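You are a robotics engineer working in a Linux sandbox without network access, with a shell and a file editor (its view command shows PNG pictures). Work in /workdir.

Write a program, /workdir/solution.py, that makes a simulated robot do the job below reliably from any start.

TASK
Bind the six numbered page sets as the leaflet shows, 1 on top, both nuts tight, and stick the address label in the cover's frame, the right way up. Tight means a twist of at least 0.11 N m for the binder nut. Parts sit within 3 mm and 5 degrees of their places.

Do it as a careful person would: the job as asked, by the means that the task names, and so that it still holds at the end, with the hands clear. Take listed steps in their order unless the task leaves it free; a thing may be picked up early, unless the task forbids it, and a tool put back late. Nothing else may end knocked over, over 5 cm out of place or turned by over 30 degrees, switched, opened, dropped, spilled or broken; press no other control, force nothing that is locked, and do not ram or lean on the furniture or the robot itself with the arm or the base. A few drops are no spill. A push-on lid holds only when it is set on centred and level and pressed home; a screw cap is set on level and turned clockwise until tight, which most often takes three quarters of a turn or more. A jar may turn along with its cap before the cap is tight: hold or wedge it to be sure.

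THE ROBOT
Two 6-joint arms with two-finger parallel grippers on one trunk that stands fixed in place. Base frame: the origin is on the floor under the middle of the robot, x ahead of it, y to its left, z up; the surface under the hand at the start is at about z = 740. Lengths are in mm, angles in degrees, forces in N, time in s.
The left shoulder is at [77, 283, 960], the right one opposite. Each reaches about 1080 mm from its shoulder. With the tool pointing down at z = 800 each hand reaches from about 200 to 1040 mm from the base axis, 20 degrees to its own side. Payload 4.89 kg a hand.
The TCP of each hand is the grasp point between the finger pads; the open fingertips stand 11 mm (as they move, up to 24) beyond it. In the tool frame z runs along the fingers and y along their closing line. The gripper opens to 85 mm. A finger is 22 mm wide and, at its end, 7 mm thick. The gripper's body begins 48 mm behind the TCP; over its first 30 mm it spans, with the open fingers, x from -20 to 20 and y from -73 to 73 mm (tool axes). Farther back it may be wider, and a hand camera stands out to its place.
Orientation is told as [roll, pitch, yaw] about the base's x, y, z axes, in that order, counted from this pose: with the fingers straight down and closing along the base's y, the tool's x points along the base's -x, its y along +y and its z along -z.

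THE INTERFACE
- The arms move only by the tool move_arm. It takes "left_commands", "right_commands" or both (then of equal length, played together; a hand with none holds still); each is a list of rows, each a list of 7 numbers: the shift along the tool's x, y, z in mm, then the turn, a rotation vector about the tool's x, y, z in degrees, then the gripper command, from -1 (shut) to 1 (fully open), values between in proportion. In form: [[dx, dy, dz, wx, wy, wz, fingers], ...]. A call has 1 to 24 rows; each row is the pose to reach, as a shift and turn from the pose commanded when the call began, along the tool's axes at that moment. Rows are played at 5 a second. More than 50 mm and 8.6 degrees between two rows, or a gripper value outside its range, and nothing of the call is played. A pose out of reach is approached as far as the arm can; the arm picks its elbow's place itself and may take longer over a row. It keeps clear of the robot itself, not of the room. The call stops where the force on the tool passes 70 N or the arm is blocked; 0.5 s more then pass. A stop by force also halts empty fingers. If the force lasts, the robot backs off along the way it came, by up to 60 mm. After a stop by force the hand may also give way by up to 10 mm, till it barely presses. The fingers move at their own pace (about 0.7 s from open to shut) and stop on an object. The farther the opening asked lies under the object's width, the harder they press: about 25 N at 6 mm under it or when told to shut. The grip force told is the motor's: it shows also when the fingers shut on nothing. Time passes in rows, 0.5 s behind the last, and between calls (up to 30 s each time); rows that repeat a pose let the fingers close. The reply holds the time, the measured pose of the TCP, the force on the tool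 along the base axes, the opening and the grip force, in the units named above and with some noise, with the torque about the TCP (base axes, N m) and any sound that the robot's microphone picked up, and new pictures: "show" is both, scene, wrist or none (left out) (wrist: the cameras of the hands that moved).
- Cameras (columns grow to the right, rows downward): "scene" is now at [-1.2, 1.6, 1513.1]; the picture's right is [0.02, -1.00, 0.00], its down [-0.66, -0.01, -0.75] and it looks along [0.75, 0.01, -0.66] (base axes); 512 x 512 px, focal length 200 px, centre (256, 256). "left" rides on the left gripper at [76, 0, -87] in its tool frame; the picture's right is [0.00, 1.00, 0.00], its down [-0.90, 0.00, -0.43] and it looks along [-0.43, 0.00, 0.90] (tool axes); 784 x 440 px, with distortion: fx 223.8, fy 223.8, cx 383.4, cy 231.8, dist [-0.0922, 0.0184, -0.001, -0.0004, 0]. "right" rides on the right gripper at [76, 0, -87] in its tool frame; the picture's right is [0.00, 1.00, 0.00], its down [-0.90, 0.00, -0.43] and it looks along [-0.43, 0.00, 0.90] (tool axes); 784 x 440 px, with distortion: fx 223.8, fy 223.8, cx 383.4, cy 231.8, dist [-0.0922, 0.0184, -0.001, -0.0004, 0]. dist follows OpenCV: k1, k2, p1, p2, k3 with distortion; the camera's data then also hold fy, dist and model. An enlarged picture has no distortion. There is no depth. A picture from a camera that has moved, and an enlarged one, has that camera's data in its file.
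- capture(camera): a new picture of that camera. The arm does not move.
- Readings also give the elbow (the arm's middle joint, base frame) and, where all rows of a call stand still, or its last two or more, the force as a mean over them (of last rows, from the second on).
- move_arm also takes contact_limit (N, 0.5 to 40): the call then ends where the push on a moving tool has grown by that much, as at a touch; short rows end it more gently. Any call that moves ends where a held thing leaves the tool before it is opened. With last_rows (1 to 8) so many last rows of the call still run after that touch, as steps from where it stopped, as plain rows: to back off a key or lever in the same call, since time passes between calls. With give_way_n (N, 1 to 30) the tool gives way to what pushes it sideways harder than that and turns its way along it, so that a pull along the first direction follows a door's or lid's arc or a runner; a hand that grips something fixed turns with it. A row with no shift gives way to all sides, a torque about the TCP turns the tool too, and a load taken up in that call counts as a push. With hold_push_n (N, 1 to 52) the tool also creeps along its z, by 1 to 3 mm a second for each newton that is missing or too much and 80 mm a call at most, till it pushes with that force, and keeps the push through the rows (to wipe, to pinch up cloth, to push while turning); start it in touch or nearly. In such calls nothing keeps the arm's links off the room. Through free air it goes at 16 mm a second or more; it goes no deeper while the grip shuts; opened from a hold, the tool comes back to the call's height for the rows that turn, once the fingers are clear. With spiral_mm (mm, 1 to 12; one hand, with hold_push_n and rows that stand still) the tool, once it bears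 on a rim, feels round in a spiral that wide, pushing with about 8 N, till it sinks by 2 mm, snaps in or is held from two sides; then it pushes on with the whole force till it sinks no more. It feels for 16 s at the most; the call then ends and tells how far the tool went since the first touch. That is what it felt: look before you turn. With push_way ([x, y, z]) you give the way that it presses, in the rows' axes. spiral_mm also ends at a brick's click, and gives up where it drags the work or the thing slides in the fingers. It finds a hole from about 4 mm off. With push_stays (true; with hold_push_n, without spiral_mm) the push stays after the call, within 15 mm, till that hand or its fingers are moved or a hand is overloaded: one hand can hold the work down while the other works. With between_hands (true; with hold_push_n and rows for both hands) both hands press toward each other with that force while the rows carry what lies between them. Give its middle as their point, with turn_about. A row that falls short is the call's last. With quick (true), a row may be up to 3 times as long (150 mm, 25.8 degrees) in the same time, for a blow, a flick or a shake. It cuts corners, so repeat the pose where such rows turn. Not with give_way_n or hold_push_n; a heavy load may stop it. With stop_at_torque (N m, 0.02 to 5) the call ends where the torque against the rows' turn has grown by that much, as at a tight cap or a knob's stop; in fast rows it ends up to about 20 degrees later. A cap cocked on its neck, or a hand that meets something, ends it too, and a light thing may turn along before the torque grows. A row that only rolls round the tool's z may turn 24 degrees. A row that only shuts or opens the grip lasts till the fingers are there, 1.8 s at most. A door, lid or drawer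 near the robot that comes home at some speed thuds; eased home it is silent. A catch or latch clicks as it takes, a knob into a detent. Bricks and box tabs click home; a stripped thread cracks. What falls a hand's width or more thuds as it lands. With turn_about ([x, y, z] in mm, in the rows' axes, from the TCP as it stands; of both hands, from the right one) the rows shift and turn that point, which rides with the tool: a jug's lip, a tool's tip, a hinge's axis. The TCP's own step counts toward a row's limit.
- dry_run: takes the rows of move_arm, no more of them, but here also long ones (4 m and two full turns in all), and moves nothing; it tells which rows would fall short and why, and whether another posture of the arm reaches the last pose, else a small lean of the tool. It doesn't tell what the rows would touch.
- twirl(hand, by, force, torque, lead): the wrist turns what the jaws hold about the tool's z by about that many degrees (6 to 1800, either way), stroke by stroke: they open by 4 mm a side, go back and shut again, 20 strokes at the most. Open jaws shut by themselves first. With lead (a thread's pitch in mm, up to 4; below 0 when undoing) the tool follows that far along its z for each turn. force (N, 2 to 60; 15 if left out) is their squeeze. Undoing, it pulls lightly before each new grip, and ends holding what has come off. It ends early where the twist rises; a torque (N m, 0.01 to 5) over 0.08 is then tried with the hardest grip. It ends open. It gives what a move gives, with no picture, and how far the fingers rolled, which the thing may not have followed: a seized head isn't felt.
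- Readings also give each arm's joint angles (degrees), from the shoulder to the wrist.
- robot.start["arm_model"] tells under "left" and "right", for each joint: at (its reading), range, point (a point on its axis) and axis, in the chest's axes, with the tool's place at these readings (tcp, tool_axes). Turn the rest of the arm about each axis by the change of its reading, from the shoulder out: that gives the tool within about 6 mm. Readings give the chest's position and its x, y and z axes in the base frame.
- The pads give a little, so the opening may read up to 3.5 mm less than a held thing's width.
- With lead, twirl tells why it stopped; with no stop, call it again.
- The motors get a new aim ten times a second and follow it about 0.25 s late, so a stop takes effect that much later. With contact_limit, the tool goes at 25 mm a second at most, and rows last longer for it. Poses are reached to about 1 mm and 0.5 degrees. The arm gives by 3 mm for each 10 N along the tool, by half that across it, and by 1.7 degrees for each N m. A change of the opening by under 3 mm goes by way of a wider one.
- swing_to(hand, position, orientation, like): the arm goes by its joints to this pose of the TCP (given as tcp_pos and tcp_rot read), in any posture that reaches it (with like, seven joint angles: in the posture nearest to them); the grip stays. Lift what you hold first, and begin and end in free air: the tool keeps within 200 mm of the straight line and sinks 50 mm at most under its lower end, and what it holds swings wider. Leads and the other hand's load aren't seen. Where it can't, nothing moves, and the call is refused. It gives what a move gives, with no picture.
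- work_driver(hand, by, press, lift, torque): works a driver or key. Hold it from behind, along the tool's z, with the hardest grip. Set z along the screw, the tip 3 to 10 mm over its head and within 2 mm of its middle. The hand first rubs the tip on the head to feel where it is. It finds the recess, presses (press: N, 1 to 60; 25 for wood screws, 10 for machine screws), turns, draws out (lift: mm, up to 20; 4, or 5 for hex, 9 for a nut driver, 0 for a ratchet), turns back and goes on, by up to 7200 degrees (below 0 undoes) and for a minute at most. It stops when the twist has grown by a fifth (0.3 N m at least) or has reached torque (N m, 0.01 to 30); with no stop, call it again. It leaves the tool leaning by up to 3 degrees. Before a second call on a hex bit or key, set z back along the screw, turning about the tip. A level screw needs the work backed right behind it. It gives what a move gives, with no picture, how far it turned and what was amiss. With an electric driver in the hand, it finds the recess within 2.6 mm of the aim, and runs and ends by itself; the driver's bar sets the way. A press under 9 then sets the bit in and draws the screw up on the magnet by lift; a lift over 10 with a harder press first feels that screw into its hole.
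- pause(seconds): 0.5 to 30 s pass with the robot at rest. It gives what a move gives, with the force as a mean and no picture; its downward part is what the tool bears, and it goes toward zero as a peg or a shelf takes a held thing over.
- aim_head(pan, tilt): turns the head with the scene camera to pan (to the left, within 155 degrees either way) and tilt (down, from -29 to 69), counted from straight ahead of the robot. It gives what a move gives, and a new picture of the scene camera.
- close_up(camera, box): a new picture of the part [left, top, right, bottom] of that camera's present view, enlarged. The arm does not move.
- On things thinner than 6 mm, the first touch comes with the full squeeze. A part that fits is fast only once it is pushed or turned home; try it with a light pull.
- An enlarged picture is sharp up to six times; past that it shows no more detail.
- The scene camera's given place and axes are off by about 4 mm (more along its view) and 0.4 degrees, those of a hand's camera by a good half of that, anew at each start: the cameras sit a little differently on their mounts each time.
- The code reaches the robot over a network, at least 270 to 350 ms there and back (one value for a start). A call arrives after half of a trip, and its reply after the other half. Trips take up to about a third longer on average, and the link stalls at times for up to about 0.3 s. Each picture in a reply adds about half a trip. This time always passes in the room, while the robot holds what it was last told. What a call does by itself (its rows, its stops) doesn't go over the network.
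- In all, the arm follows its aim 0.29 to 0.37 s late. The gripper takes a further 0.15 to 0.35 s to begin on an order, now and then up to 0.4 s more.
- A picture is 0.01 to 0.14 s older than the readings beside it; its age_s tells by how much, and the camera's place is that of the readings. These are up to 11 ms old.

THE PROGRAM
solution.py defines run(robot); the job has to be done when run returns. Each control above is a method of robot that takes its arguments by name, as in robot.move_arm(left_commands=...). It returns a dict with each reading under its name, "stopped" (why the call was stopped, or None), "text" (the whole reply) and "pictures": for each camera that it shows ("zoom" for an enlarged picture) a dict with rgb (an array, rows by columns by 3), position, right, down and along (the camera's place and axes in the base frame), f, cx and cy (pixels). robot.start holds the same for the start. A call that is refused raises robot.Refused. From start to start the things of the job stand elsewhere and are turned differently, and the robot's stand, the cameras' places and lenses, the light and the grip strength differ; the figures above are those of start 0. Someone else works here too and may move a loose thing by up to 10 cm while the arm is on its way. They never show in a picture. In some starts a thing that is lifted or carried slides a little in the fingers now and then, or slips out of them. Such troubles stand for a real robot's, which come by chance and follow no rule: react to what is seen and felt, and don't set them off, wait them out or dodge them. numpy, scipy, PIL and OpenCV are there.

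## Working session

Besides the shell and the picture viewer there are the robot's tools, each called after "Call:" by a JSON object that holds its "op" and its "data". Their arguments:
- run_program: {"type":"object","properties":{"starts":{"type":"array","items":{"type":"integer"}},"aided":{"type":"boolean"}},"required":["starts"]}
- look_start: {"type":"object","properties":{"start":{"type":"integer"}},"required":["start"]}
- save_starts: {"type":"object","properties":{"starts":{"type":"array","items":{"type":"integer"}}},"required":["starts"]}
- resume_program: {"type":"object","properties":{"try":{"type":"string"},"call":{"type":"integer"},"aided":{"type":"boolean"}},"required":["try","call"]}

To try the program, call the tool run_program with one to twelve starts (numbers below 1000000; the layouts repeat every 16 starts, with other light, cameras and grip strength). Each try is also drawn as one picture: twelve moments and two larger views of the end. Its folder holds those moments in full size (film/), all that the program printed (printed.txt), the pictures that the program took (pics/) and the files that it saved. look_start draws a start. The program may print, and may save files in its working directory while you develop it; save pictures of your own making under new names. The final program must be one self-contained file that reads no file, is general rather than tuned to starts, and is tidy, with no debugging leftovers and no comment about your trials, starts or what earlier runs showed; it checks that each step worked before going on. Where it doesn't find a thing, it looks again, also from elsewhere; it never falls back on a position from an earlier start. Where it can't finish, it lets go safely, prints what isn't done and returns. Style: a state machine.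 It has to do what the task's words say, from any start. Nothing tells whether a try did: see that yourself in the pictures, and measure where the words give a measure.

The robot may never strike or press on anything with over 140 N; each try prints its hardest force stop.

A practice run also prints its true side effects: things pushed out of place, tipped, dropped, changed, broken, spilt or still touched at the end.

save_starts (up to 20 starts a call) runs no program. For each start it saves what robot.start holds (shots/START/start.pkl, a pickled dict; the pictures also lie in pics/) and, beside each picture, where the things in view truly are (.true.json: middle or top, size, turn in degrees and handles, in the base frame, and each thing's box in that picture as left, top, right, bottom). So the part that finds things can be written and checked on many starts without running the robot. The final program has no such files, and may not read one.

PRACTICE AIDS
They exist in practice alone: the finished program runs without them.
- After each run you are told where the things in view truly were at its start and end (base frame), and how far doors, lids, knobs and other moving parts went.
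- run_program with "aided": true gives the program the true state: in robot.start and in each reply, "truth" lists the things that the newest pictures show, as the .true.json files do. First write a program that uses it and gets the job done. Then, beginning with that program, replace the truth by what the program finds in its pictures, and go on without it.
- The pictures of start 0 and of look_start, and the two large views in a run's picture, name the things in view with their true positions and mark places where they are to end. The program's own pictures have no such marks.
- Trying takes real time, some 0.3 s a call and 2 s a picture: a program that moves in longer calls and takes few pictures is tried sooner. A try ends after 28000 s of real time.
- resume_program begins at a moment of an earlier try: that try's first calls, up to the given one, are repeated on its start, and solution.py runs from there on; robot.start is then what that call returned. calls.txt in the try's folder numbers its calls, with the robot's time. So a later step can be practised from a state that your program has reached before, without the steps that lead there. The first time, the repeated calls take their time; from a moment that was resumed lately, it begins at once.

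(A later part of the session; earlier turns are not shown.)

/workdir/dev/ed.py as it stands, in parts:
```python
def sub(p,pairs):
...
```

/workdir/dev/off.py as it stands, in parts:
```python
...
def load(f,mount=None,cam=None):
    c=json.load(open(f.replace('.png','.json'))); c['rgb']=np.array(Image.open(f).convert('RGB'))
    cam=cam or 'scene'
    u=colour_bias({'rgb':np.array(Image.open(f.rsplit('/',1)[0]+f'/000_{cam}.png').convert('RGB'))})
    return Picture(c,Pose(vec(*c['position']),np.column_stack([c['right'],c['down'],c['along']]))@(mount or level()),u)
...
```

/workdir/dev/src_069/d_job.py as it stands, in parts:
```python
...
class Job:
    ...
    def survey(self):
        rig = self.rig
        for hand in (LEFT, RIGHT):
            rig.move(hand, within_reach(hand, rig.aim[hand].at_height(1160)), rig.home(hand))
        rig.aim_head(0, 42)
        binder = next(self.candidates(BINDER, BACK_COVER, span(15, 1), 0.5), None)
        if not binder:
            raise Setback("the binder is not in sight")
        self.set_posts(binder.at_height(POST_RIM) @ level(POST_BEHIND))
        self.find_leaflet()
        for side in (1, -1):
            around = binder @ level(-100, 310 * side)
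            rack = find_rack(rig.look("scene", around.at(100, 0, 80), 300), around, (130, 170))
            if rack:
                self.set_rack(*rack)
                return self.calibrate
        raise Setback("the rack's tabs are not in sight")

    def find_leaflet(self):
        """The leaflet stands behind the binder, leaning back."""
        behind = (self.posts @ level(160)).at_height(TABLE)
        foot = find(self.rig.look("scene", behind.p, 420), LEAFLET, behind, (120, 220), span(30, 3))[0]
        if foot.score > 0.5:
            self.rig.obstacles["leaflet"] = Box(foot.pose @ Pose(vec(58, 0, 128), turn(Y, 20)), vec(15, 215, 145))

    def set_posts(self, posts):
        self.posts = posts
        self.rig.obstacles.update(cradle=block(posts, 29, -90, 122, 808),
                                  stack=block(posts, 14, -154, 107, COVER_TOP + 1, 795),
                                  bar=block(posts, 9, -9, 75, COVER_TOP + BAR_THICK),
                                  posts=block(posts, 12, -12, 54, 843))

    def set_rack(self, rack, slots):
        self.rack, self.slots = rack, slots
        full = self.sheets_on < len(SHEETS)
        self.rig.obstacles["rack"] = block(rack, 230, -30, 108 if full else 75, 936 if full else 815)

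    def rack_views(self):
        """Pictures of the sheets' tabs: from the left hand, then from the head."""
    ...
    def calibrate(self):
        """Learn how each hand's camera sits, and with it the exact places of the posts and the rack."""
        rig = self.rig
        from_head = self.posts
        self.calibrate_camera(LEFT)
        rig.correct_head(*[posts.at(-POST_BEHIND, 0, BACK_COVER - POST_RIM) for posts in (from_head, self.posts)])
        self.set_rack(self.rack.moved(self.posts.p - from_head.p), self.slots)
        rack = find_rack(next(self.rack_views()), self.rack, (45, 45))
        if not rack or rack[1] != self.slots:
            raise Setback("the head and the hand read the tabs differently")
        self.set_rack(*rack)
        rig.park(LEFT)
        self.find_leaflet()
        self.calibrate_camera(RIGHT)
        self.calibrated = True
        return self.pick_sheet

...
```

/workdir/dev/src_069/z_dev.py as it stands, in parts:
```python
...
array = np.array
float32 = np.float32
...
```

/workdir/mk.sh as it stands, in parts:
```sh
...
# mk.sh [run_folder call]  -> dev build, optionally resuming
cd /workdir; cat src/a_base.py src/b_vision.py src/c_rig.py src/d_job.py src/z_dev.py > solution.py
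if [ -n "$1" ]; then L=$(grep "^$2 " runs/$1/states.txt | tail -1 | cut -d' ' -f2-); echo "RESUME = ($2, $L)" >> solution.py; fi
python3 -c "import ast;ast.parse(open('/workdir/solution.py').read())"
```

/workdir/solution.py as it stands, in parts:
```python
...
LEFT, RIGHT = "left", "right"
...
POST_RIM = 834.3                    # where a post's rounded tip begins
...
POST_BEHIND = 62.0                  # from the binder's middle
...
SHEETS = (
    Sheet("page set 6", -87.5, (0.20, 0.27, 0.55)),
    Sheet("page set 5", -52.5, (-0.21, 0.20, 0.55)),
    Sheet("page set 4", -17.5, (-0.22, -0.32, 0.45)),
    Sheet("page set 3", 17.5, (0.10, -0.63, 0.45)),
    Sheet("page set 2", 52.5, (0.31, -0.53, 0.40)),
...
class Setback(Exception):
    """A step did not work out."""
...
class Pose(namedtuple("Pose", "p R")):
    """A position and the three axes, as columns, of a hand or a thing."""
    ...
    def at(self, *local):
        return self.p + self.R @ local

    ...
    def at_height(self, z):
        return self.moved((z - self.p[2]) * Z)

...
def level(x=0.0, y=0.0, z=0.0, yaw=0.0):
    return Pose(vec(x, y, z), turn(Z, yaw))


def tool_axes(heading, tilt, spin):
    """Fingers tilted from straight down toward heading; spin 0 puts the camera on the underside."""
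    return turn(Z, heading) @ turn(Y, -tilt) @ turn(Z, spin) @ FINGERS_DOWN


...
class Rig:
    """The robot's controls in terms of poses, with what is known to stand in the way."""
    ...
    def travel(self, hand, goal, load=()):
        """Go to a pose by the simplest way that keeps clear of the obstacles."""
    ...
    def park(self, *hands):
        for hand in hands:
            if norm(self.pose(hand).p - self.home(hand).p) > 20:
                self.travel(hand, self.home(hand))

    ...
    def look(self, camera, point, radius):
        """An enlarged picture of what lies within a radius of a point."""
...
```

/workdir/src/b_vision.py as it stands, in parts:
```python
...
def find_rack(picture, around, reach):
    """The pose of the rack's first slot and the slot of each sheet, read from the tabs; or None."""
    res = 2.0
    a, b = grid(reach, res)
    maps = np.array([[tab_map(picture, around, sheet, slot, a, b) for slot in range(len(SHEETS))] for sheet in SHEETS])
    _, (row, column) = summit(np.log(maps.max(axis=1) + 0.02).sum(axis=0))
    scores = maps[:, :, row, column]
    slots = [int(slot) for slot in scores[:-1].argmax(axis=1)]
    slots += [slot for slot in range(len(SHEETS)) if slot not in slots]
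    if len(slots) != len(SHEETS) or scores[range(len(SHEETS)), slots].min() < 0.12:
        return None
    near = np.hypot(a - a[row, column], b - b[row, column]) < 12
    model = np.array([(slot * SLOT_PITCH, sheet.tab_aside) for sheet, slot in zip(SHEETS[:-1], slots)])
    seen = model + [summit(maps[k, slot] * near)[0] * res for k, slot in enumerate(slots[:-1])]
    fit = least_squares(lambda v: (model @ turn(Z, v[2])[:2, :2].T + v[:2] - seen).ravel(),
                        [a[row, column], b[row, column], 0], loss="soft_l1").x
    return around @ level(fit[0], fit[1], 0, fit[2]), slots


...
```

```bash
cd /workdir/dev; python3 - <<'E'
from ed import sub
sub('b_vision.py',[("scores[range(len(SHEETS)), slots].min() < 0.12","scores[range(len(SHEETS)), slots].min() < 0.07")])
sub('d_job.py',[(('''        for side in (1, -1):
            around = binder''','    def find_leaflet'),'''        for picture, around in self.views_beside(binder):
            rack = find_rack(picture, around, (130, 170))
            if rack:
                self.set_rack(*rack)
                return self.calibrate
        raise Setback("the rack's tabs are not in sight")

    def views_beside(self, binder):
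        """Pictures of either side of the binder, with the place each one shows: from the head, then from the hands."""
        rig = self.rig
        places = {LEFT: binder @ level(-100, 310), RIGHT: binder @ level(-100, -310)}
        for place in places.values():
            yield rig.look("scene", place.at(100, 0, 80), 300), place
        for hand, place in places.items():
            rig.opening[hand] = 85.0
            rig.travel(hand, Pose(place.at(-130, 0, 310), tool_axes(place.yaw, 10, 0)))
            yield rig.look(hand, place.at(100, 0, 110), 240), place
            rig.park(hand)

'''),
('''        self.set_posts(binder.at_height(POST_RIM) @ level(POST_BEHIND))
''','''        self.set_posts(binder.at_height(POST_RIM) @ level(POST_BEHIND))
        rig.park(LEFT, RIGHT)
'''),
('''        rack = find_rack(next(self.rack_views()), self.rack, (45, 45))
        if not rack or rack[1] != self.slots:
            raise Setback("the head and the hand read the tabs differently")
''','''        readings = (find_rack(picture, self.rack, (45, 45)) for picture in self.rack_views())
        rack = next((reading for reading in readings if reading and reading[1] == self.slots), None)
        if not rack:
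            raise Setback("a second reading of the tabs does not agree with the first")
''')])
E
cat > exp_gain.py <<'E'

# ---- experiment: emulate extreme cameras
GAINS = %s
_run0 = run
def run(robot):
    here = np.array(robot.start['left_tcp_pos'] + robot.start['right_tcp_pos'], float) if isinstance(robot.start['left_tcp_pos'], list) else np.r_[robot.start['left_tcp_pos'], robot.start['right_tcp_pos']]
    gains = next((g for key, g in GAINS if np.abs(here - key).max() < 2), {})
    print('gains', gains)
    def spoil(cam, data):
        if cam in gains: data['rgb'] = (data['rgb'] * np.float32(gains[cam])).clip(0, 255).round().astype(np.uint8)
    for cam, data in robot.start['pictures'].items(): spoil(cam, data)
    inner = Rig.call
    def call(self, control, **kw):
        r = inner(self, control, **kw)
        if control == 'close_up': spoil(kw['camera'], r['pictures']['zoom'])
        return r
    Rig.call = call
    if gains.get('norack'):
        fr, n = find_rack, [0]
        def f(*a):
            n[0] += 1
            return None if n[0] in gains['norack'] else fr(*a)
        globals()['find_rack'] = f
    _run0(robot)
E
cat > mkgain.py <<'E'
import pickle,sys
spec=eval(sys.argv[1]); G=[]
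for s,g in spec.items():
    st=pickle.load(open(f'/workdir/shots/{s}/start.pkl','rb')); G.append(([float(v) for v in (*st['left_tcp_pos'],*st['right_tcp_pos'])],g))
open('/workdir/solution.py','a').write(open('/workdir/dev/exp_gain.py').read()%repr(G))
E
cd ..; ./mk.sh; python3 dev/mkgain.py "{1002:dict(left=1.35,norack=(1,2)),3100:dict(right=1.4,norack=(2,)),3043:dict(right=1.4),3045:dict(left=1.45),3148:dict(right=.55),1093:dict(left=.55,right=.7),1068:dict(scene=.55),3110:dict(right=(.75,1,1.3)),3053:dict(left=(1.35,1,.7))}"; tail -22 solution.py | head -3 | cut -c1-300
```

```text
GAINS = [([532.3, 175.2, 1088.0, 643.8, -339.2, 1046.3], {'left': 1.35, 'norack': (1, 2)}), ([582.6, 361.1, 1070.0, 471.1, -55.6, 1126.7], {'right': 1.4, 'norack': (2,)}), ([549.8, 323.0, 1080.8, 537.8, -157.1, 1117.7], {'right': 1.4}), ([635.2, 357.1, 1083.5, 551.4, -100.0, 1105.4], {'left': 1.45})
_run0 = run
def run(robot):
```

Call:
{"op": "run_program", "data": {"starts": [288,3118,1009,1002,3100,3043,3045,3148,1093,1068,3110,3053], "aided": true}}

```text
start 288: the program ran to its end; ended at 1335 s after 662 calls; force stops 0; side effects: none; picture: runs/078_start288/film.png
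truly, at the start (base frame, mm): red page set middle [755.0, 290.0, 839.0], turned -90.0 degrees; orange page set middle [857.0, 290.0, 851.0], turned -90.0 degrees; yellow page set middle [687.0, 290.0, 831.0], turned -90.0 degrees; green page set middle [823.0, 290.0, 847.0], turned -90.0 degrees; blue page set middle [721.0, 290.0, 835.0], turned -90.0 degrees; purple page set middle [789.0, 290.0, 843.0], turned -90.0 degrees; front cover middle [891.0, 290.0, 846.0], turned -90.0 degrees; address label middle [882.0, -410.0, 815.0], turned -88.0 degrees; clamp bar middle [695.0, -38.0, 744.0], turned -96.0 degrees; binder nut middle [956.0, -254.0, 746.0], turned -116.0 degrees; binder nut middle [714.0, -234.0, 746.0], turned 123.0 degrees; post binder middle [810.0, 0.0, 818.0], turned -90.0 degrees
truly, at the end (base frame, mm): red page set middle [802.0, 0.0, 816.0], turned -91.0 degrees; orange page set middle [802.0, 0.0, 814.0], turned -91.0 degrees; yellow page set middle [802.0, 0.0, 811.0], turned -91.0 degrees; green page set middle [802.0, 0.0, 809.0], turned -91.0 degrees; blue page set middle [802.0, 0.0, 807.0], turned -91.0 degrees; purple page set middle [802.0, 0.0, 804.0], turned -91.0 degrees; front cover middle [810.0, -1.0, 818.0], turned -91.0 degrees; address label middle [794.0, 0.0, 819.0], turned -91.0 degrees; clamp bar middle [872.0, -2.0, 824.0], turned -91.0 degrees; binder nut middle [873.0, 39.0, 834.0], turned -153.0 degrees; binder nut middle [872.0, -41.0, 834.0], turned 59.0 degrees
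gains {}
The binder is bound and labelled.

start 3118: the program ran to its end; ended at 1267 s after 641 calls; force stops 0; side effects: none; picture: runs/078_start3118/film.png
truly, at the start (base frame, mm): red page set middle [805.0, 190.0, 839.0], turned -90.0 degrees; orange page set middle [907.0, 190.0, 851.0], turned -90.0 degrees; yellow page set middle [737.0, 190.0, 831.0], turned -90.0 degrees; green page set middle [873.0, 190.0, 847.0], turned -90.0 degrees; blue page set middle [771.0, 190.0, 835.0], turned -90.0 degrees; purple page set middle [839.0, 190.0, 843.0], turned -90.0 degrees; front cover middle [941.0, 190.0, 846.0], turned -90.0 degrees; address label middle [724.0, -498.0, 815.0], turned -78.0 degrees; clamp bar middle [945.0, -340.0, 744.0], turned 67.0 degrees; binder nut middle [702.0, -345.0, 746.0], turned 89.0 degrees; binder nut middle [806.0, -264.0, 746.0], turned -93.0 degrees
truly, at the end (base frame, mm): red page set middle [853.0, -100.0, 816.0], turned -90.0 degrees; orange page set middle [853.0, -101.0, 814.0], turned -90.0 degrees; yellow page set middle [853.0, -99.0, 811.0], turned -90.0 degrees; green page set middle [853.0, -99.0, 809.0], turned -90.0 degrees; blue page set middle [853.0, -99.0, 807.0], turned -90.0 degrees; purple page set middle [853.0, -100.0, 804.0], turned -90.0 degrees; front cover middle [861.0, -101.0, 818.0], turned -90.0 degrees; address label middle [846.0, -102.0, 819.0], turned -90.0 degrees; clamp bar middle [923.0, -101.0, 824.0], turned 90.0 degrees; binder nut middle [923.0, -140.0, 834.0], turned 17.0 degrees; binder nut middle [923.0, -60.0, 834.0], turned 171.0 degrees
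gains {}
The binder is bound and labelled.

start 1009: the program ran to its end; ended at 1952 s after 924 calls; force stops 0; side effects: none; picture: runs/078_start1009/film.png
truly, at the start (base frame, mm): red page set middle [805.0, 390.0, 839.0], turned -90.0 degrees; orange page set middle [907.0, 390.0, 851.0], turned -90.0 degrees; yellow page set middle [737.0, 390.0, 831.0], turned -90.0 degrees; green page set middle [873.0, 390.0, 847.0], turned -90.0 degrees; blue page set middle [771.0, 390.0, 835.0], turned -90.0 degrees; purple page set middle [839.0, 390.0, 843.0], turned -90.0 degrees; front cover middle [941.0, 390.0, 846.0], turned -90.0 degrees; address label middle [835.0, -320.0, 815.0], turned -69.0 degrees; clamp bar middle [1001.0, 57.0, 744.0], turned 109.0 degrees; binder nut middle [751.0, -171.0, 746.0], turned -49.0 degrees; binder nut middle [740.0, -16.0, 746.0], turned -126.0 degrees; post binder middle [860.0, 100.0, 818.0], turned -90.0 degrees
truly, at the end (base frame, mm): red page set middle [843.0, 100.0, 816.0], turned -89.0 degrees; orange page set middle [843.0, 100.0, 814.0], turned -89.0 degrees; yellow page set middle [842.0, 100.0, 811.0], turned -89.0 degrees; green page set middle [843.0, 100.0, 809.0], turned -89.0 degrees; blue page set middle [843.0, 101.0, 807.0], turned -89.0 degrees; purple page set middle [843.0, 100.0, 804.0], turned -89.0 degrees; front cover middle [852.0, 101.0, 818.0], turned -89.0 degrees; address label middle [835.0, -320.0, 815.0], turned -69.0 degrees; clamp bar middle [913.0, 102.0, 824.0], turned 90.0 degrees; binder nut middle [751.0, -171.0, 746.0], turned -49.0 degrees; binder nut middle [740.0, -16.0, 746.0], turned -126.0 degrees
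gains {}
set_bar: the bar does not lie on the cover
pick_bar: the clamp bar is not to be found
pick_bar: the clamp bar is not to be found
pick_bar: the clamp bar is not to be found
pick_bar: the clamp bar is not to be found
pick_bar: the clamp bar is not to be found
pick_bar: the clamp bar is not to be found
pick_bar: the clamp bar is not to be found
pick_bar: the clamp bar is not to be found
pick_bar: the clamp bar is not to be found
Not done: clamp bar, nut, nut, label

start 1002: the program ran to its end; ended at 1412 s after 710 calls; force stops 0; side effects: none; picture: runs/078_start1002/film.png
truly, at the start (base frame, mm): red page set middle [755.0, 90.0, 839.0], turned -90.0 degrees; orange page set middle [857.0, 90.0, 851.0], turned -90.0 degrees; yellow page set middle [687.0, 90.0, 831.0], turned -90.0 degrees; green page set middle [823.0, 90.0, 847.0], turned -90.0 degrees; blue page set middle [721.0, 90.0, 835.0], turned -90.0 degrees; purple page set middle [789.0, 90.0, 843.0], turned -90.0 degrees; front cover middle [891.0, 90.0, 846.0], turned -90.0 degrees; address label middle [743.0, -595.0, 815.0], turned -75.0 degrees; clamp bar middle [931.0, -78.0, 744.0], turned 104.0 degrees; binder nut middle [843.0, -450.0, 746.0], turned -95.0 degrees; binder nut middle [765.0, -377.0, 746.0], turned 75.0 degrees; post binder middle [810.0, -200.0, 818.0], turned -90.0 degrees; label feeder middle [790.0, -582.0, 777.0], turned -75.0 degrees
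truly, at the end (base frame, mm): red page set middle [802.0, -199.0, 816.0], turned -90.0 degrees; orange page set middle [803.0, -200.0, 814.0], turned -90.0 degrees; yellow page set middle [802.0, -199.0, 811.0], turned -90.0 degrees; green page set middle [803.0, -197.0, 809.0], turned -91.0 degrees; blue page set middle [802.0, -200.0, 807.0], turned -90.0 degrees; purple page set middle [802.0, -200.0, 804.0], turned -90.0 degrees; front cover middle [812.0, -200.0, 818.0], turned -90.0 degrees; address label middle [796.0, -200.0, 819.0], turned -90.0 degrees; clamp bar middle [873.0, -200.0, 824.0], turned -90.0 degrees; binder nut middle [873.0, -240.0, 834.0], turned -175.0 degrees; binder nut middle [873.0, -160.0, 834.0], turned 6.0 degrees
gains {'left': 1.35, 'norack': (1, 2)}
pick_nut: the nut is not between the fingers
The binder is bound and labelled.

start 3100: the program ran to its end; ended at 1515 s after 748 calls; force stops 0; side effects: none; picture: runs/078_start3100/film.png
truly, at the start (base frame, mm): red page set middle [755.0, 340.0, 839.0], turned -90.0 degrees; orange page set middle [857.0, 340.0, 851.0], turned -90.0 degrees; yellow page set middle [687.0, 340.0, 831.0], turned -90.0 degrees; green page set middle [823.0, 340.0, 847.0], turned -90.0 degrees; blue page set middle [721.0, 340.0, 835.0], turned -90.0 degrees; purple page set middle [789.0, 340.0, 843.0], turned -90.0 degrees; front cover middle [891.0, 340.0, 846.0], turned -90.0 degrees; address label middle [876.0, -252.0, 815.0], turned -89.0 degrees; clamp bar middle [752.0, -114.0, 744.0], turned 1.0 degrees; binder nut middle [832.0, -223.0, 746.0], turned 29.0 degrees; binder nut middle [716.0, -287.0, 746.0], turned 124.0 degrees
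truly, at the end (base frame, mm): red page set middle [802.0, 49.0, 816.0], turned -91.0 degrees; orange page set middle [801.0, 49.0, 814.0], turned -91.0 degrees; yellow page set middle [801.0, 50.0, 811.0], turned -91.0 degrees; green page set middle [802.0, 51.0, 809.0], turned -91.0 degrees; blue page set middle [801.0, 51.0, 807.0], turned -91.0 degrees; purple page set middle [802.0, 49.0, 804.0], turned -91.0 degrees; front cover middle [811.0, 49.0, 818.0], turned -91.0 degrees; address label middle [795.0, 50.0, 819.0], turned -91.0 degrees; clamp bar middle [872.0, 50.0, 824.0], turned 89.0 degrees; binder nut middle [872.0, 9.0, 834.0], turned -26.0 degrees; binder nut middle [873.0, 89.0, 834.0], turned 70.0 degrees
gains {'right': 1.4, 'norack': (2,)}
pick_sheet: stopped in row 7 (left hand): the held thing left the tool; the commanded pose is now the measured one
The part has slipped out of the fingers.
pick_nut: the nut is not between the fingers
The binder is bound and labelled.

start 3043: the program ran to its end; ended at 1315 s after 647 calls; force stops 0; side effects: none; picture: runs/078_start3043/film.png
truly, at the start (base frame, mm): red page set middle [755.0, 290.0, 839.0], turned -90.0 degrees; orange page set middle [857.0, 290.0, 851.0], turned -90.0 degrees; yellow page set middle [687.0, 290.0, 831.0], turned -90.0 degrees; green page set middle [823.0, 290.0, 847.0], turned -90.0 degrees; blue page set middle [721.0, 290.0, 835.0], turned -90.0 degrees; purple page set middle [789.0, 290.0, 843.0], turned -90.0 degrees; front cover middle [891.0, 290.0, 846.0], turned -90.0 degrees; address label middle [869.0, -389.0, 815.0], turned -84.0 degrees; clamp bar middle [921.0, -261.0, 744.0], turned -22.0 degrees; binder nut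 middle [721.0, -178.0, 746.0], turned 172.0 degrees; binder nut middle [788.0, -243.0, 746.0], turned 129.0 degrees; post binder middle [810.0, 0.0, 818.0], turned -90.0 degrees
truly, at the end (base frame, mm): red page set middle [801.0, 0.0, 816.0], turned -91.0 degrees; orange page set middle [801.0, -1.0, 814.0], turned -91.0 degrees; yellow page set middle [801.0, 0.0, 811.0], turned -91.0 degrees; green page set middle [801.0, -1.0, 809.0], turned -91.0 degrees; blue page set middle [800.0, -1.0, 807.0], turned -91.0 degrees; purple page set middle [802.0, 0.0, 804.0], turned -91.0 degrees; front cover middle [810.0, 0.0, 818.0], turned -91.0 degrees; address label middle [795.0, 0.0, 819.0], turned -91.0 degrees; clamp bar middle [872.0, -2.0, 824.0], turned 89.0 degrees; binder nut middle [873.0, 39.0, 834.0], turned 109.0 degrees; binder nut middle [872.0, -41.0, 834.0], turned 58.0 degrees
gains {'right': 1.4}
The binder is bound and labelled.

start 3045: the program ran to its end; ended at 1322 s after 657 calls; force stops 0; side effects: none; picture: runs/078_start3045/film.png
truly, at the start (base frame, mm): red page set middle [755.0, 290.0, 839.0], turned -90.0 degrees; orange page set middle [857.0, 290.0, 851.0], turned -90.0 degrees; yellow page set middle [687.0, 290.0, 831.0], turned -90.0 degrees; green page set middle [823.0, 290.0, 847.0], turned -90.0 degrees; blue page set middle [721.0, 290.0, 835.0], turned -90.0 degrees; purple page set middle [789.0, 290.0, 843.0], turned -90.0 degrees; front cover middle [891.0, 290.0, 846.0], turned -90.0 degrees; address label middle [889.0, -350.0, 815.0], turned -112.0 degrees; clamp bar middle [840.0, -221.0, 744.0], turned -5.0 degrees; binder nut middle [714.0, -102.0, 746.0], turned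 -109.0 degrees; binder nut middle [653.0, -236.0, 746.0], turned 125.0 degrees; post binder middle [810.0, 0.0, 818.0], turned -90.0 degrees
truly, at the end (base frame, mm): red page set middle [801.0, 0.0, 816.0], turned -90.0 degrees; orange page set middle [802.0, 1.0, 814.0], turned -90.0 degrees; yellow page set middle [802.0, 1.0, 811.0], turned -90.0 degrees; green page set middle [803.0, 0.0, 809.0], turned -90.0 degrees; blue page set middle [802.0, 0.0, 807.0], turned -90.0 degrees; purple page set middle [802.0, 1.0, 804.0], turned -90.0 degrees; front cover middle [811.0, 0.0, 818.0], turned -90.0 degrees; address label middle [795.0, -1.0, 819.0], turned -90.0 degrees; clamp bar middle [872.0, 0.0, 824.0], turned 90.0 degrees; binder nut middle [872.0, -40.0, 834.0], turned -166.0 degrees; binder nut middle [873.0, 40.0, 834.0], turned 59.0 degrees
gains {'left': 1.45}
The binder is bound and labelled.

start 3148: the program ran to its end; ended at 1436 s after 719 calls; force stops 0; side effects: none; picture: runs/078_start3148/film.png
truly, at the start (base frame, mm): red page set middle [755.0, 340.0, 839.0], turned -90.0 degrees; orange page set middle [857.0, 340.0, 851.0], turned -90.0 degrees; yellow page set middle [687.0, 340.0, 831.0], turned -90.0 degrees; green page set middle [823.0, 340.0, 847.0], turned -90.0 degrees; blue page set middle [721.0, 340.0, 835.0], turned -90.0 degrees; purple page set middle [789.0, 340.0, 843.0], turned -90.0 degrees; front cover middle [891.0, 340.0, 846.0], turned -90.0 degrees; address label middle [876.0, -253.0, 815.0], turned -89.0 degrees; clamp bar middle [752.0, -115.0, 744.0], turned 1.0 degrees; binder nut middle [832.0, -223.0, 746.0], turned 29.0 degrees; binder nut middle [715.0, -287.0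, 746.0], turned 124.0 degrees; post binder middle [810.0, 50.0, 818.0], turned -90.0 degrees
truly, at the end (base frame, mm): red page set middle [801.0, 51.0, 816.0], turned -91.0 degrees; orange page set middle [801.0, 50.0, 814.0], turned -91.0 degrees; yellow page set middle [802.0, 50.0, 811.0], turned -91.0 degrees; green page set middle [802.0, 51.0, 809.0], turned -91.0 degrees; blue page set middle [802.0, 51.0, 807.0], turned -91.0 degrees; purple page set middle [802.0, 51.0, 804.0], turned -91.0 degrees; front cover middle [811.0, 51.0, 818.0], turned -91.0 degrees; address label middle [796.0, 51.0, 819.0], turned -90.0 degrees; clamp bar middle [872.0, 50.0, 824.0], turned 89.0 degrees; binder nut middle [873.0, 89.0, 834.0], turned -28.0 degrees; binder nut middle [872.0, 9.0, 834.0], turned 62.0 degrees
gains {'right': 0.55}
pick_sheet: stopped in row 7 (left hand): the held thing left the tool; the commanded pose is now the measured one
The part has slipped out of the fingers.
The binder is bound and labelled.

start 1093: the program ran to its end; ended at 1263 s after 612 calls; force stops 0; side effects: none; picture: runs/078_start1093/film.png
truly, at the start (base frame, mm): red page set middle [755.0, 290.0, 839.0], turned -90.0 degrees; orange page set middle [857.0, 290.0, 851.0], turned -90.0 degrees; yellow page set middle [687.0, 290.0, 831.0], turned -90.0 degrees; green page set middle [823.0, 290.0, 847.0], turned -90.0 degrees; blue page set middle [721.0, 290.0, 835.0], turned -90.0 degrees; purple page set middle [789.0, 290.0, 843.0], turned -90.0 degrees; front cover middle [891.0, 290.0, 846.0], turned -90.0 degrees; address label middle [889.0, -350.0, 815.0], turned -112.0 degrees; clamp bar middle [840.0, -222.0, 744.0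], turned -5.0 degrees; binder nut middle [714.0, -103.0, 746.0], turned -109.0 degrees; binder nut middle [653.0, -236.0, 746.0], turned 125.0 degrees; post binder middle [810.0, 0.0, 818.0], turned -90.0 degrees; label feeder middle [934.0, -369.0, 777.0], turned -112.0 degrees
truly, at the end (base frame, mm): red page set middle [803.0, 0.0, 816.0], turned -90.0 degrees; orange page set middle [802.0, 0.0, 814.0], turned -90.0 degrees; yellow page set middle [803.0, 1.0, 811.0], turned -90.0 degrees; green page set middle [803.0, 1.0, 809.0], turned -90.0 degrees; blue page set middle [803.0, 0.0, 807.0], turned -90.0 degrees; purple page set middle [803.0, 0.0, 804.0], turned -90.0 degrees; front cover middle [811.0, 0.0, 818.0], turned -90.0 degrees; address label middle [796.0, 0.0, 819.0], turned -90.0 degrees; clamp bar middle [874.0, 0.0, 824.0], turned 90.0 degrees; binder nut middle [873.0, -40.0, 834.0], turned 172.0 degrees; binder nut middle [873.0, 40.0, 834.0], turned 59.0 degrees
gains {'left': 0.55, 'right': 0.7}
The binder is bound and labelled.

start 1068: the program ran to its end; ended at 1316 s after 654 calls; force stops 0; side effects: none; picture: runs/078_start1068/film.png
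truly, at the start (base frame, mm): red page set middle [755.0, 340.0, 839.0], turned -90.0 degrees; orange page set middle [857.0, 340.0, 851.0], turned -90.0 degrees; yellow page set middle [687.0, 340.0, 831.0], turned -90.0 degrees; green page set middle [823.0, 340.0, 847.0], turned -90.0 degrees; blue page set middle [721.0, 340.0, 835.0], turned -90.0 degrees; purple page set middle [789.0, 340.0, 843.0], turned -90.0 degrees; front cover middle [891.0, 340.0, 846.0], turned -90.0 degrees; address label middle [876.0, -252.0, 815.0], turned -89.0 degrees; clamp bar middle [752.0, -114.0, 744.0], turned 1.0 degrees; binder nut middle [832.0, -223.0, 746.0], turned 29.0 degrees; binder nut middle [716.0, -287.0, 746.0], turned 124.0 degrees
truly, at the end (base frame, mm): red page set middle [801.0, 50.0, 816.0], turned -91.0 degrees; orange page set middle [801.0, 50.0, 814.0], turned -91.0 degrees; yellow page set middle [801.0, 51.0, 811.0], turned -91.0 degrees; green page set middle [801.0, 51.0, 809.0], turned -91.0 degrees; blue page set middle [801.0, 48.0, 807.0], turned -90.0 degrees; purple page set middle [801.0, 50.0, 804.0], turned -91.0 degrees; front cover middle [810.0, 51.0, 818.0], turned -91.0 degrees; address label middle [794.0, 52.0, 819.0], turned -91.0 degrees; clamp bar middle [872.0, 49.0, 824.0], turned 89.0 degrees; binder nut middle [871.0, 9.0, 834.0], turned -27.0 degrees; binder nut middle [872.0, 89.0, 834.0], turned 66.0 degrees
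gains {'scene': 0.55}
The binder is bound and labelled.

start 3110: the program ran to its end; ended at 1318 s after 654 calls; force stops 0; side effects: none; picture: runs/078_start3110/film.png
truly, at the start (base frame, mm): red page set middle [755.0, 340.0, 839.0], turned -90.0 degrees; orange page set middle [857.0, 340.0, 851.0], turned -90.0 degrees; yellow page set middle [687.0, 340.0, 831.0], turned -90.0 degrees; green page set middle [823.0, 340.0, 847.0], turned -90.0 degrees; blue page set middle [721.0, 340.0, 835.0], turned -90.0 degrees; purple page set middle [789.0, 340.0, 843.0], turned -90.0 degrees; front cover middle [891.0, 340.0, 846.0], turned -90.0 degrees; address label middle [810.0, -345.0, 815.0], turned -94.0 degrees; clamp bar middle [864.0, -174.0, 744.0], turned 7.0 degrees; binder nut middle [826.0, -108.0, 746.0], turned -107.0 degrees; binder nut middle [849.0, -242.0, 746.0], turned -44.0 degrees; post binder middle [810.0, 50.0, 818.0], turned -90.0 degrees
truly, at the end (base frame, mm): red page set middle [803.0, 51.0, 816.0], turned -90.0 degrees; orange page set middle [802.0, 51.0, 814.0], turned -90.0 degrees; yellow page set middle [803.0, 51.0, 811.0], turned -90.0 degrees; green page set middle [803.0, 51.0, 809.0], turned -90.0 degrees; blue page set middle [803.0, 51.0, 807.0], turned -90.0 degrees; purple page set middle [802.0, 51.0, 804.0], turned -90.0 degrees; front cover middle [811.0, 50.0, 818.0], turned -90.0 degrees; address label middle [796.0, 50.0, 819.0], turned -90.0 degrees; clamp bar middle [873.0, 50.0, 824.0], turned -90.0 degrees; binder nut middle [873.0, 91.0, 834.0], turned 126.0 degrees; binder nut middle [873.0, 11.0, 834.0], turned -34.0 degrees
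gains {'right': (0.75, 1, 1.3)}
pick_sheet: stopped in row 8 (left hand): the held thing left the tool; the commanded pose is now the measured one
The part has slipped out of the fingers.
The binder is bound and labelled.

start 3053: the program ran to its end; ended at 1297 s after 629 calls; force stops 0; side effects: none; picture: runs/078_start3053/film.png
truly, at the start (base frame, mm): red page set middle [755.0, 290.0, 839.0], turned -90.0 degrees; orange page set middle [857.0, 290.0, 851.0], turned -90.0 degrees; yellow page set middle [687.0, 290.0, 831.0], turned -90.0 degrees; green page set middle [823.0, 290.0, 847.0], turned -90.0 degrees; blue page set middle [721.0, 290.0, 835.0], turned -90.0 degrees; purple page set middle [789.0, 290.0, 843.0], turned -90.0 degrees; front cover middle [891.0, 290.0, 846.0], turned -90.0 degrees; address label middle [786.0, -387.0, 815.0], turned -98.0 degrees; clamp bar middle [656.0, -106.0, 744.0], turned -123.0 degrees; binder nut middle [846.0, -174.0, 746.0], turned -74.0 degrees; binder nut middle [850.0, -261.0, 746.0], turned -40.0 degrees; post binder middle [810.0, 0.0, 818.0], turned -90.0 degrees
truly, at the end (base frame, mm): red page set middle [803.0, 0.0, 816.0], turned -91.0 degrees; orange page set middle [802.0, -1.0, 814.0], turned -90.0 degrees; yellow page set middle [802.0, -1.0, 811.0], turned -90.0 degrees; green page set middle [802.0, -1.0, 809.0], turned -90.0 degrees; blue page set middle [802.0, -1.0, 807.0], turned -90.0 degrees; purple page set middle [802.0, 0.0, 804.0], turned -90.0 degrees; front cover middle [811.0, -1.0, 818.0], turned -90.0 degrees; address label middle [796.0, -1.0, 819.0], turned -90.0 degrees; clamp bar middle [873.0, -2.0, 824.0], turned -90.0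 degrees; binder nut middle [873.0, 39.0, 834.0], turned -164.0 degrees; binder nut middle [872.0, -41.0, 834.0], turned -92.0 degrees
gains {'left': (1.35, 1, 0.7)}
The binder is bound and labelled.
```

```bash
cd /workdir; n=$(grep -n "== set_bar" runs/078_start1009/log.txt | head -1 | cut -d: -f1); sed -n "$((n-14)),$((n+62))p" runs/078_start1009/log.txt | grep -v "page set" | cut -c1-210
```

```text
210 416.6 l 17 [834.1, -118.3, 917.5] [0.0, 14.8, 108.3] F [0.6, -0.7, -0.4] T [0.05, 0.0, -0.01] w 30.4 0.0 
211 418.3 l 4 [848.4, -125.2, 820.9] [0.0, 14.9, 108.2] F [0.5, 0.4, -0.5] T [0.02, -0.02, 0.0] w 30.1 0.0 
212 419.6 pause 
213 419.6 close_up left [848.5, -125.2, 820.9] [0.0, 14.9, 108.2]
   # clamp bar 1.894 [ 852.29 -138.95  747.  ]
214 421.3 l 1 [851.0, -134.1, 787.5] [0.0, 14.9, 108.2] F [-1.2, 0.0, -0.3] T [0.0, -0.01, 0.0] w 30.4 0.1 
215 423.2 l 5 [852.7, -137.6, 765.8] [0.0, 14.9, 108.2] F [0.0, -0.1, -0.1] T [0.01, -0.01, -0.03] w 30.1 0.1 
216 425.0 l 2 [852.8, -137.4, 766.3] [0.1, 15.4, 108.3] F [-0.5, 1.4, 1.0] T [0.0, 0.01, -0.02] w 18.2 26.5 
      T clamp bar (854.0, -140.0, 745.0) 108.0 0 [740.0, 749.0]
217 426.3 pause 
218 426.3 close_up left [852.8, -137.5, 766.3] [0.1, 15.4, 108.3]
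   # bar in hand [ 0.45  0.63 -0.39] 0.003
219 429.1 l 7 [838.9, -117.8, 916.3] [0.2, 15.3, 108.3] F [-0.1, 0.3, -0.6] T [0.03, 0.04, 0.01] w 18.2 26.5 
      T clamp bar (839.0, -120.0, 895.0) 108.0 0 [890.0, 899.0]
== set_bar after call 219
220 431.4 l 6 [859.4, 103.0, 925.3] [-0.1, 15.1, 89.4] F [-0.3, 0.2, -1.2] T [-0.02, 0.03, -0.05] w 18.2 26.4 
      T clamp bar (859.0, 101.0, 903.0) 89.0 1 [899.0, 908.0]
221 432.7 l 2 [859.5, 102.6, 871.7] [-0.1, 15.1, 89.4] F [-0.2, -0.5, -0.1] T [-0.03, 0.02, 0.01] w 18.2 27.0 
      T clamp bar (860.0, 100.0, 850.0) 89.0 1 [845.0, 855.0]
222 434.0 pause 
223 434.0 close_up left [859.4, 102.7, 871.8] [-0.1, 15.1, 89.4]
   # bar in hand [ 0.57  0.53 -0.08] 0.104
224 435.8 l 2 [919.4, 101.7, 870.6] [-0.1, 15.1, 89.4] F [0.6, 0.8, 0.1] T [-0.01, 0.0, -0.01] w 18.2 26.6 
      T clamp bar (919.0, 99.0, 849.0) 89.0 1 [844.0, 854.0]
225 436.9 l 1 [919.0, 101.7, 866.1] [-0.1, 15.1, 89.4] F [-0.1, -0.6, 0.0] T [0.01, 0.03, -0.02] w 18.2 27.0 
      T clamp bar (919.0, 99.0, 844.0) 89.0 1 [839.0, 849.0]
   # settled [0.2  0.18 0.39]
226 438.7 l 12 [919.2, 102.0, 861.6] [-0.1, 15.1, 89.4] F [-1.2, -0.1, 0.0] T [-0.08, 0.05, -0.01] w 18.2 27.2 stopped in row 5 (left hand): the force on the tool changed by as much as was asked; the commanded 
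      T front cover (857.0, 99.0, 818.0) -91.0 0 [817.0, 819.0]
      T clamp bar (919.0, 99.0, 840.0) 89.0 1 [835.0, 845.0]
   # sunk 0.893 [-0.    0.12 15.81]
227 457.6 l 3 [913.2, 104.5, 845.5] [-0.1, 15.3, 90.2] F [-1.5, -10.5, 6.2] T [0.01, 0.04, 0.07] w 18.2 26.7 
      T front cover (852.0, 101.0, 818.0) -89.0 0 [817.0, 820.0]
      T clamp bar (913.0, 102.0, 824.0) 90.0 0 [819.0, 828.0]
      T post binder (852.0, 100.0, 818.0) -89.0 0 [800.0, 836.0]
   # _width: 85.4
right_finger_force: 0.1
right_joint angles: [-16.0, -0.5, 0.0, 79.3, 78.8, 89.9, -16.0]
right_elbow: [56.1, -410.8, 1385.1]
left joints allow a turn about the tool's z of: [270.0, -70.0]
the left tool went since the first touch: [-6.4, 2.9, 0.0]
chest position: [-0.1, -0.3, 959.9]
chest axes: [[1.0, 0.0, 0.0002], [0.0, 1.0, 0.0003], [-0.0002, -0.0003, 1.0]]
head pan, tilt: [0.0, 42.0]
   # sunk 16.982 [-5.96  2.52 -0.28]
228 460.2 l 2 [913.2, 104.2, 845.6] [-0.1, 15.2, 90.2] F [-0.4, -0.8, -0.1] T [-0.02, 0.0, 0.01] w 29.9 0.0 
229 461.5 l 2 [915.2, 110.0, 896.5] [-0.1, 15.2, 90.3] F [0.1, 0.0, 0.4] T [0.0, 0.01, 0.02] w 29.9 0.1 
230 462.8 pause 
231 462.8 close_up left [915.2, 109.8, 896.4] [-0.1, 15.2, 90.3]
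   # bar on 1.455 [-5.64  2.83  0.  ] 1.0
!! SETBACK set_bar the bar does not lie on the cover
== recover after call 231
232 465.1 pause 
233 467.8 l 9 [897.0, 126.6, 1010.4] [-0.1, 15.2, 90.3] F [-0.9, 0.2, -0.2] T [-0.02, -0.02, 0.0] w 29.9 0.1 
== pick_bar after call 233
234 471.4 l 13 [560.5, 418.7, 1222.4] [0.1, 0.1, 0.1] F [-0.7, 1.1, 0.3] T [-0.04, -0.01, -0.02] w 29.9 0.1 
235 471.4 close_up scene
236 471.4 close_up scene
237 471.4 close_up scene
238 471.4 close_up scene
   # candidate 0.765 [ 831.89 -317.63  816.  ] 21.0
239 471.4 close_up scene
240 471.4 close_up scene
241 471.4 close_up scene
242 471.4 close_up scene
   # candidate 1.332 [1077.17 -113.83  746.3 ] -87.0
243 480.3 r 17 [1023.7, -128.2, 851.6] [14.2, 22.8, -130.3] F [0.5, 1.1, 0.8] T [-0.03, 0.0, 0.02] w 85.4 0.0 
244 481.6 pause 
245 481.6 close_up right [1024.0, -128.5, 850.7] [14.3, 22.9, -130.1]
```

```bash
cd /workdir/dev; cat > t66.py <<'E'
import glob,re
for d in sorted(glob.glob('/workdir/runs/0[5-7]*')):
    try: Ls=open(d+'/log.txt').read().split('\n')
    except: continue
    st=None; out=[]; binder=None
    for i,l in enumerate(Ls):
        if l.startswith('=='): st=l.split()[1]; first=True
        m=re.match(r'\d+ [\d.]+ ([lr]) ',l)
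        if m: hand=m.group(1)
        if '# sunk' in l and first:
            first=False; s=float(l.split()[2]); out.append(f"{st[4]}{hand}:{s:.1f}")
        if '# bar on' in l: out.append(l[10:].replace('  ',' '))
        if '# posts' in l and st=='set_bar': out.append('P'+l[10:].replace('  ',' '))
    if out and (d.split('/')[-1][:3] in('058','067','068','078')): print(d.split('/')[-1],*out)
E
python3 t66.py; grep "# posts\|post binder\|== \(thread\|check\)" ../runs/078_start1009/log.txt | cut -c1-120 | head -40
```

```text
058_start250 br:17.1 n 1.257 [0.8 0.15 0. ] 0.0 P [ 0.2 -0.24 0. ] 79.514
058_start251 br:17.4 n 1.154 [-0.64 0.12 0. ] 0.0 P [-0.27 0.35 0. ] 79.865 nr:-0.1
058_start252 br:17.0 n 1.346 [-1.17 -0.1  0. ] 0.0 P [-0.64 -0.38 0. ] 79.525 nr:-0.5 nr:-0.6
058_start253 br:17.3 n 1.465 [-0.58 0.2  0. ] 0.0 P [-0.54 -0.07 0. ] 79.617 nr:3.1 nr:3.2
058_start255 br:17.8 n 1.427 [0.6 0.39 0. ] 0.0 P [0.54 0.07 0. ] 79.78 nr:0.7
058_start256 br:17.6 n 1.474 [ 0.11 -0.74 0. ] 0.0 P [-0.47 -0.13 0. ] 79.893 nr:1.7 nr:1.8
058_start257 bl:17.6 n 1.359 [0.34 0.32 0. ] 0.0 P [ 0.09 -0.21 0. ] 79.596 nl:0.6
058_start258 br:17.6 n 1.265 [ 0.41 -0.41 0. ] 0.0 P [0.51 0.06 0. ] 79.762 nr:2.8 nr:-0.1
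058_start259 br:17.5 n 1.41 [0.22 0.08 0. ] 0.0 P [-0.11 -0.33 0. ] 79.269 nr:2.8 nr:3.2
058_start261 br:17.7 n 1.389 [-0.41 -0.52 0. ] 0.0 P [-0.45 -0.4  0. ] 79.171 nr:3.3 nr:3.2
067_start2002 br:16.3 n 1.349 [ 0.33 -0.94 0. ] 0.0 P [ 0.17 -0.6  0. ] 78.927 nr:-0.1 nr:-0.4
067_start2003 br:17.3 n 1.225 [-0.49 0.7  0. ] 0.0 P [-0.49 0.05 0. ] 80.073 nr:3.1 nr:2.9
067_start2004 br:17.2 n 1.445 [-0.88 -0.45 0. ] 0.0 P [-0.31 0.25 0. ] 80.043 nr:2.8 nr:3.1
067_start2005 br:17.7 n 1.474 [-1.06 -0.6  0. ] 0.0 P [-0.5  0.09 0. ] 79.982 nr:0.0 nr:-0.3
067_start2006 br:0.7 n 1.42 [0.05 0.99 0. ] 0.0 P [0.17 0.6 0. ] 80.344 nr:0.1 nr:3.1
067_start2008 br:15.9 n 1.446 [-1.3 -0.38 0. ] 0.0 P [-0.87 -0.56 0. ] 79.016 nr:2.8 nr:2.9
067_start2009 br:17.5 n 1.313 [-0.04 -0.48 0. ] 0.0 P [-0.36 -0.58 0. ] 79.428 nr:3.2 nr:0.1
067_start2010 br:17.3 n 1.414 [-0.47 1.37 0. ] 0.0 P [-0.61 0.32 0. ] 80.101 nr:-0.3 nr:0.1
067_start263 br:18.2 n 1.224 [-1.11 0.26 0. ] 0.0 P [-0.87 0.  0. ] 79.072 nr:0.8 nl:4.1
067_start267 br:17.4 n 1.33 [-1.44 -0.29 0. ] 0.0 P [-0.51 0.38 0. ] 79.843 nr:3.1 nr:4.1
067_start270 br:17.8 n 1.439 [ 0.7 -0.86 0. ] 0.0 P [ 0.04 -0.62 0. ] 79.084 nr:3.1 nr:0.0
068_start2003 br:2.1 br:17.4 n 1.372 [-1.26 -0.98 0. ] 0.0 P [-1.02 -0.76 0. ] 78.78 nr:0.1 nr:3.7
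068_start2011 br:1.4 n 1.335 [-3.27 1.91 0. ] 1.0 P [-2.79 1.37 0. ] 80.995 nr:2.0 nr:3.5
068_start2012 br:17.6 n 1.41 [0.06 0.41 0. ] 0.0 P [ 0.05 -0.19 0. ] 79.4 nr:0.3 nr:-0.2
068_start2013 br:17.5 n 1.378 [ 0.08 -0.  0. ] 0.0 P [-0.34 -0.35 0. ] 79.261 nr:3.2 nr:2.7
068_start2014 br:17.3 n 1.332 [0.07 0.13 0. ] 0.0 P [-0.24 -0.05 0. ] 79.424 nr:3.6 nr:3.2
068_start2015 br:17.9 n 1.343 [-0.07 0.64 0. ] 0.0 P [-0.28 0.25 0. ] 79.796 nr:3.3 nr:3.4
068_start2016 br:17.9 n 1.305 [-0.05 0.21 0. ] 0.0 P [-0.37 -0.29 0. ] 79.413 nr:3.6 nr:3.4
068_start2017 bl:17.2 n 1.376 [-0.38 0.65 0. ] 0.0 P [-0.52 -0.1  0. ] 79.695 nr:0.6 nl:0.6
068_start250 br:16.3 n 1.47 [-0.25 -0.25 0. ] 0.0 P [0.13 0.28 0. ] 79.988 nr:3.4 nr:3.2
068_start263 br:17.7 n 1.329 [-0.5  0.26 0. ] 0.0 P [-0.42 -0.21 0. ] 79.414 nr:0.5 nl:3.4
068_start267 br:17.9 n 1.164 [-0.29 -0.34 0. ] 0.0 P [-0.57 0.22 0. ] 79.025 nr:3.6 nr:0.2
078_start1002 br:17.0 n 1.442 [-0.21 -0.85 0. ] 0.0 P [-0.51 -0.32 0. ] 80.122 nr:3.2 nr:0.1
078_start1009 bl:0.9 n 1.455 [-5.64 2.83 0. ] 1.0
078_start1068 br:16.8 n 1.467 [-0.54 -1.05 0. ] 0.0 P [-0.4 -1.19 0. ] 79.094 nr:-0.1 nr:3.6
078_start1093 br:17.1 n 1.191 [ 1.17 -0.44 0. ] 0.0 P [ 0.62 -0.26 0. ] 78.992 nr:0.1 nr:3.6
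078_start288 br:17.1 n 1.392 [-1.19 -0.45 0. ] 0.0 P [-0.73 -0.27 0. ] 79.044 nr:-0.2 nr:3.3
078_start3043 br:17.7 n 1.318 [-0.75 -0.18 0. ] 0.0 P [-0.54 -0.51 0. ] 79.294 nr:3.4 nr:3.5
078_start3045 br:17.5 n 1.421 [-1.08 0.51 0. ] 0.0 P [-1.  0.25 0. ] 79.939 nr:0.1 nr:-0.0
078_start3053 br:17.1 n 1.403 [-0.6 -0.26 0. ] 0.0 P [-0.3 -0.36 0. ] 79.048 nr:3.3 nr:3.2
078_start3100 br:17.1 n 1.2 [-1.57 0.75 0. ] 0.0 P [-1.28 -0.1  0. ] 80.048 nr:3.6 nr:3.3
078_start3110 br:17.2 n 1.386 [-1.66 -0.04 0. ] 0.0 P [-0.94 -0.08 0. ] 78.881 nr:3.4 nr:-0.2
078_start3118 br:17.3 n 1.328 [-0.57 0.12 0. ] 0.0 P [-0.79 -0.13 0. ] 79.336 nr:3.6 nr:3.5
078_start3148 br:17.7 n 1.202 [-0.46 0.77 0. ] 0.0 P [-0.26 0.56 0. ] 80.729 nr:3.4 nr:-0.0
      T post binder (860.0, 100.0, 818.0) -90.0 0 [800.0, 836.0]
== thread_sheet after call 38
   # posts [0.05 0.02 0.  ] 80.032
      T post binder (860.0, 99.0, 818.0) -90.0 0 [800.0, 836.0]
      T post binder (858.0, 99.0, 818.0) -90.0 0 [800.0, 836.0]
== check_sheet after call 48
   # posts [-2.84 -0.73  0.  ] 79.239
== thread_sheet after call 55
   # posts [ 0.35 -0.08  0.  ] 79.672
      T post binder (857.0, 99.0, 818.0) -90.0 0 [800.0, 836.0]
== check_sheet after call 66
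   # posts [-1.68 -0.22  0.  ] 79.331
== thread_sheet after call 73
   # posts [ 0.43 -0.02  0.  ] 79.591
      T post binder (856.0, 99.0, 818.0) -90.0 0 [800.0, 836.0]
== check_sheet after call 85
   # posts [-0.72  0.07  0.  ] 79.22
== thread_sheet after call 92
   # posts [ 0.11 -0.14  0.  ] 79.572
== check_sheet after call 104
   # posts [-0.31  0.08  0.  ] 79.239
== thread_sheet after call 111
   # posts [ 0.21 -0.06  0.  ] 79.519
== check_sheet after call 120
   # posts [ 0.04 -0.03  0.  ] 79.322
== thread_sheet after call 127
   # posts [-0.01 -0.11  0.  ] 79.561
== check_sheet after call 137
   # posts [0.02 0.27 0.  ] 79.166
== thread_sheet after call 144
   # posts [0.09 0.02 0.  ] 79.538
== check_sheet after call 153
   # posts [ 0.44 -0.18  0.  ] 80.026
      T post binder (852.0, 100.0, 818.0) -89.0 0 [800.0, 836.0]
```

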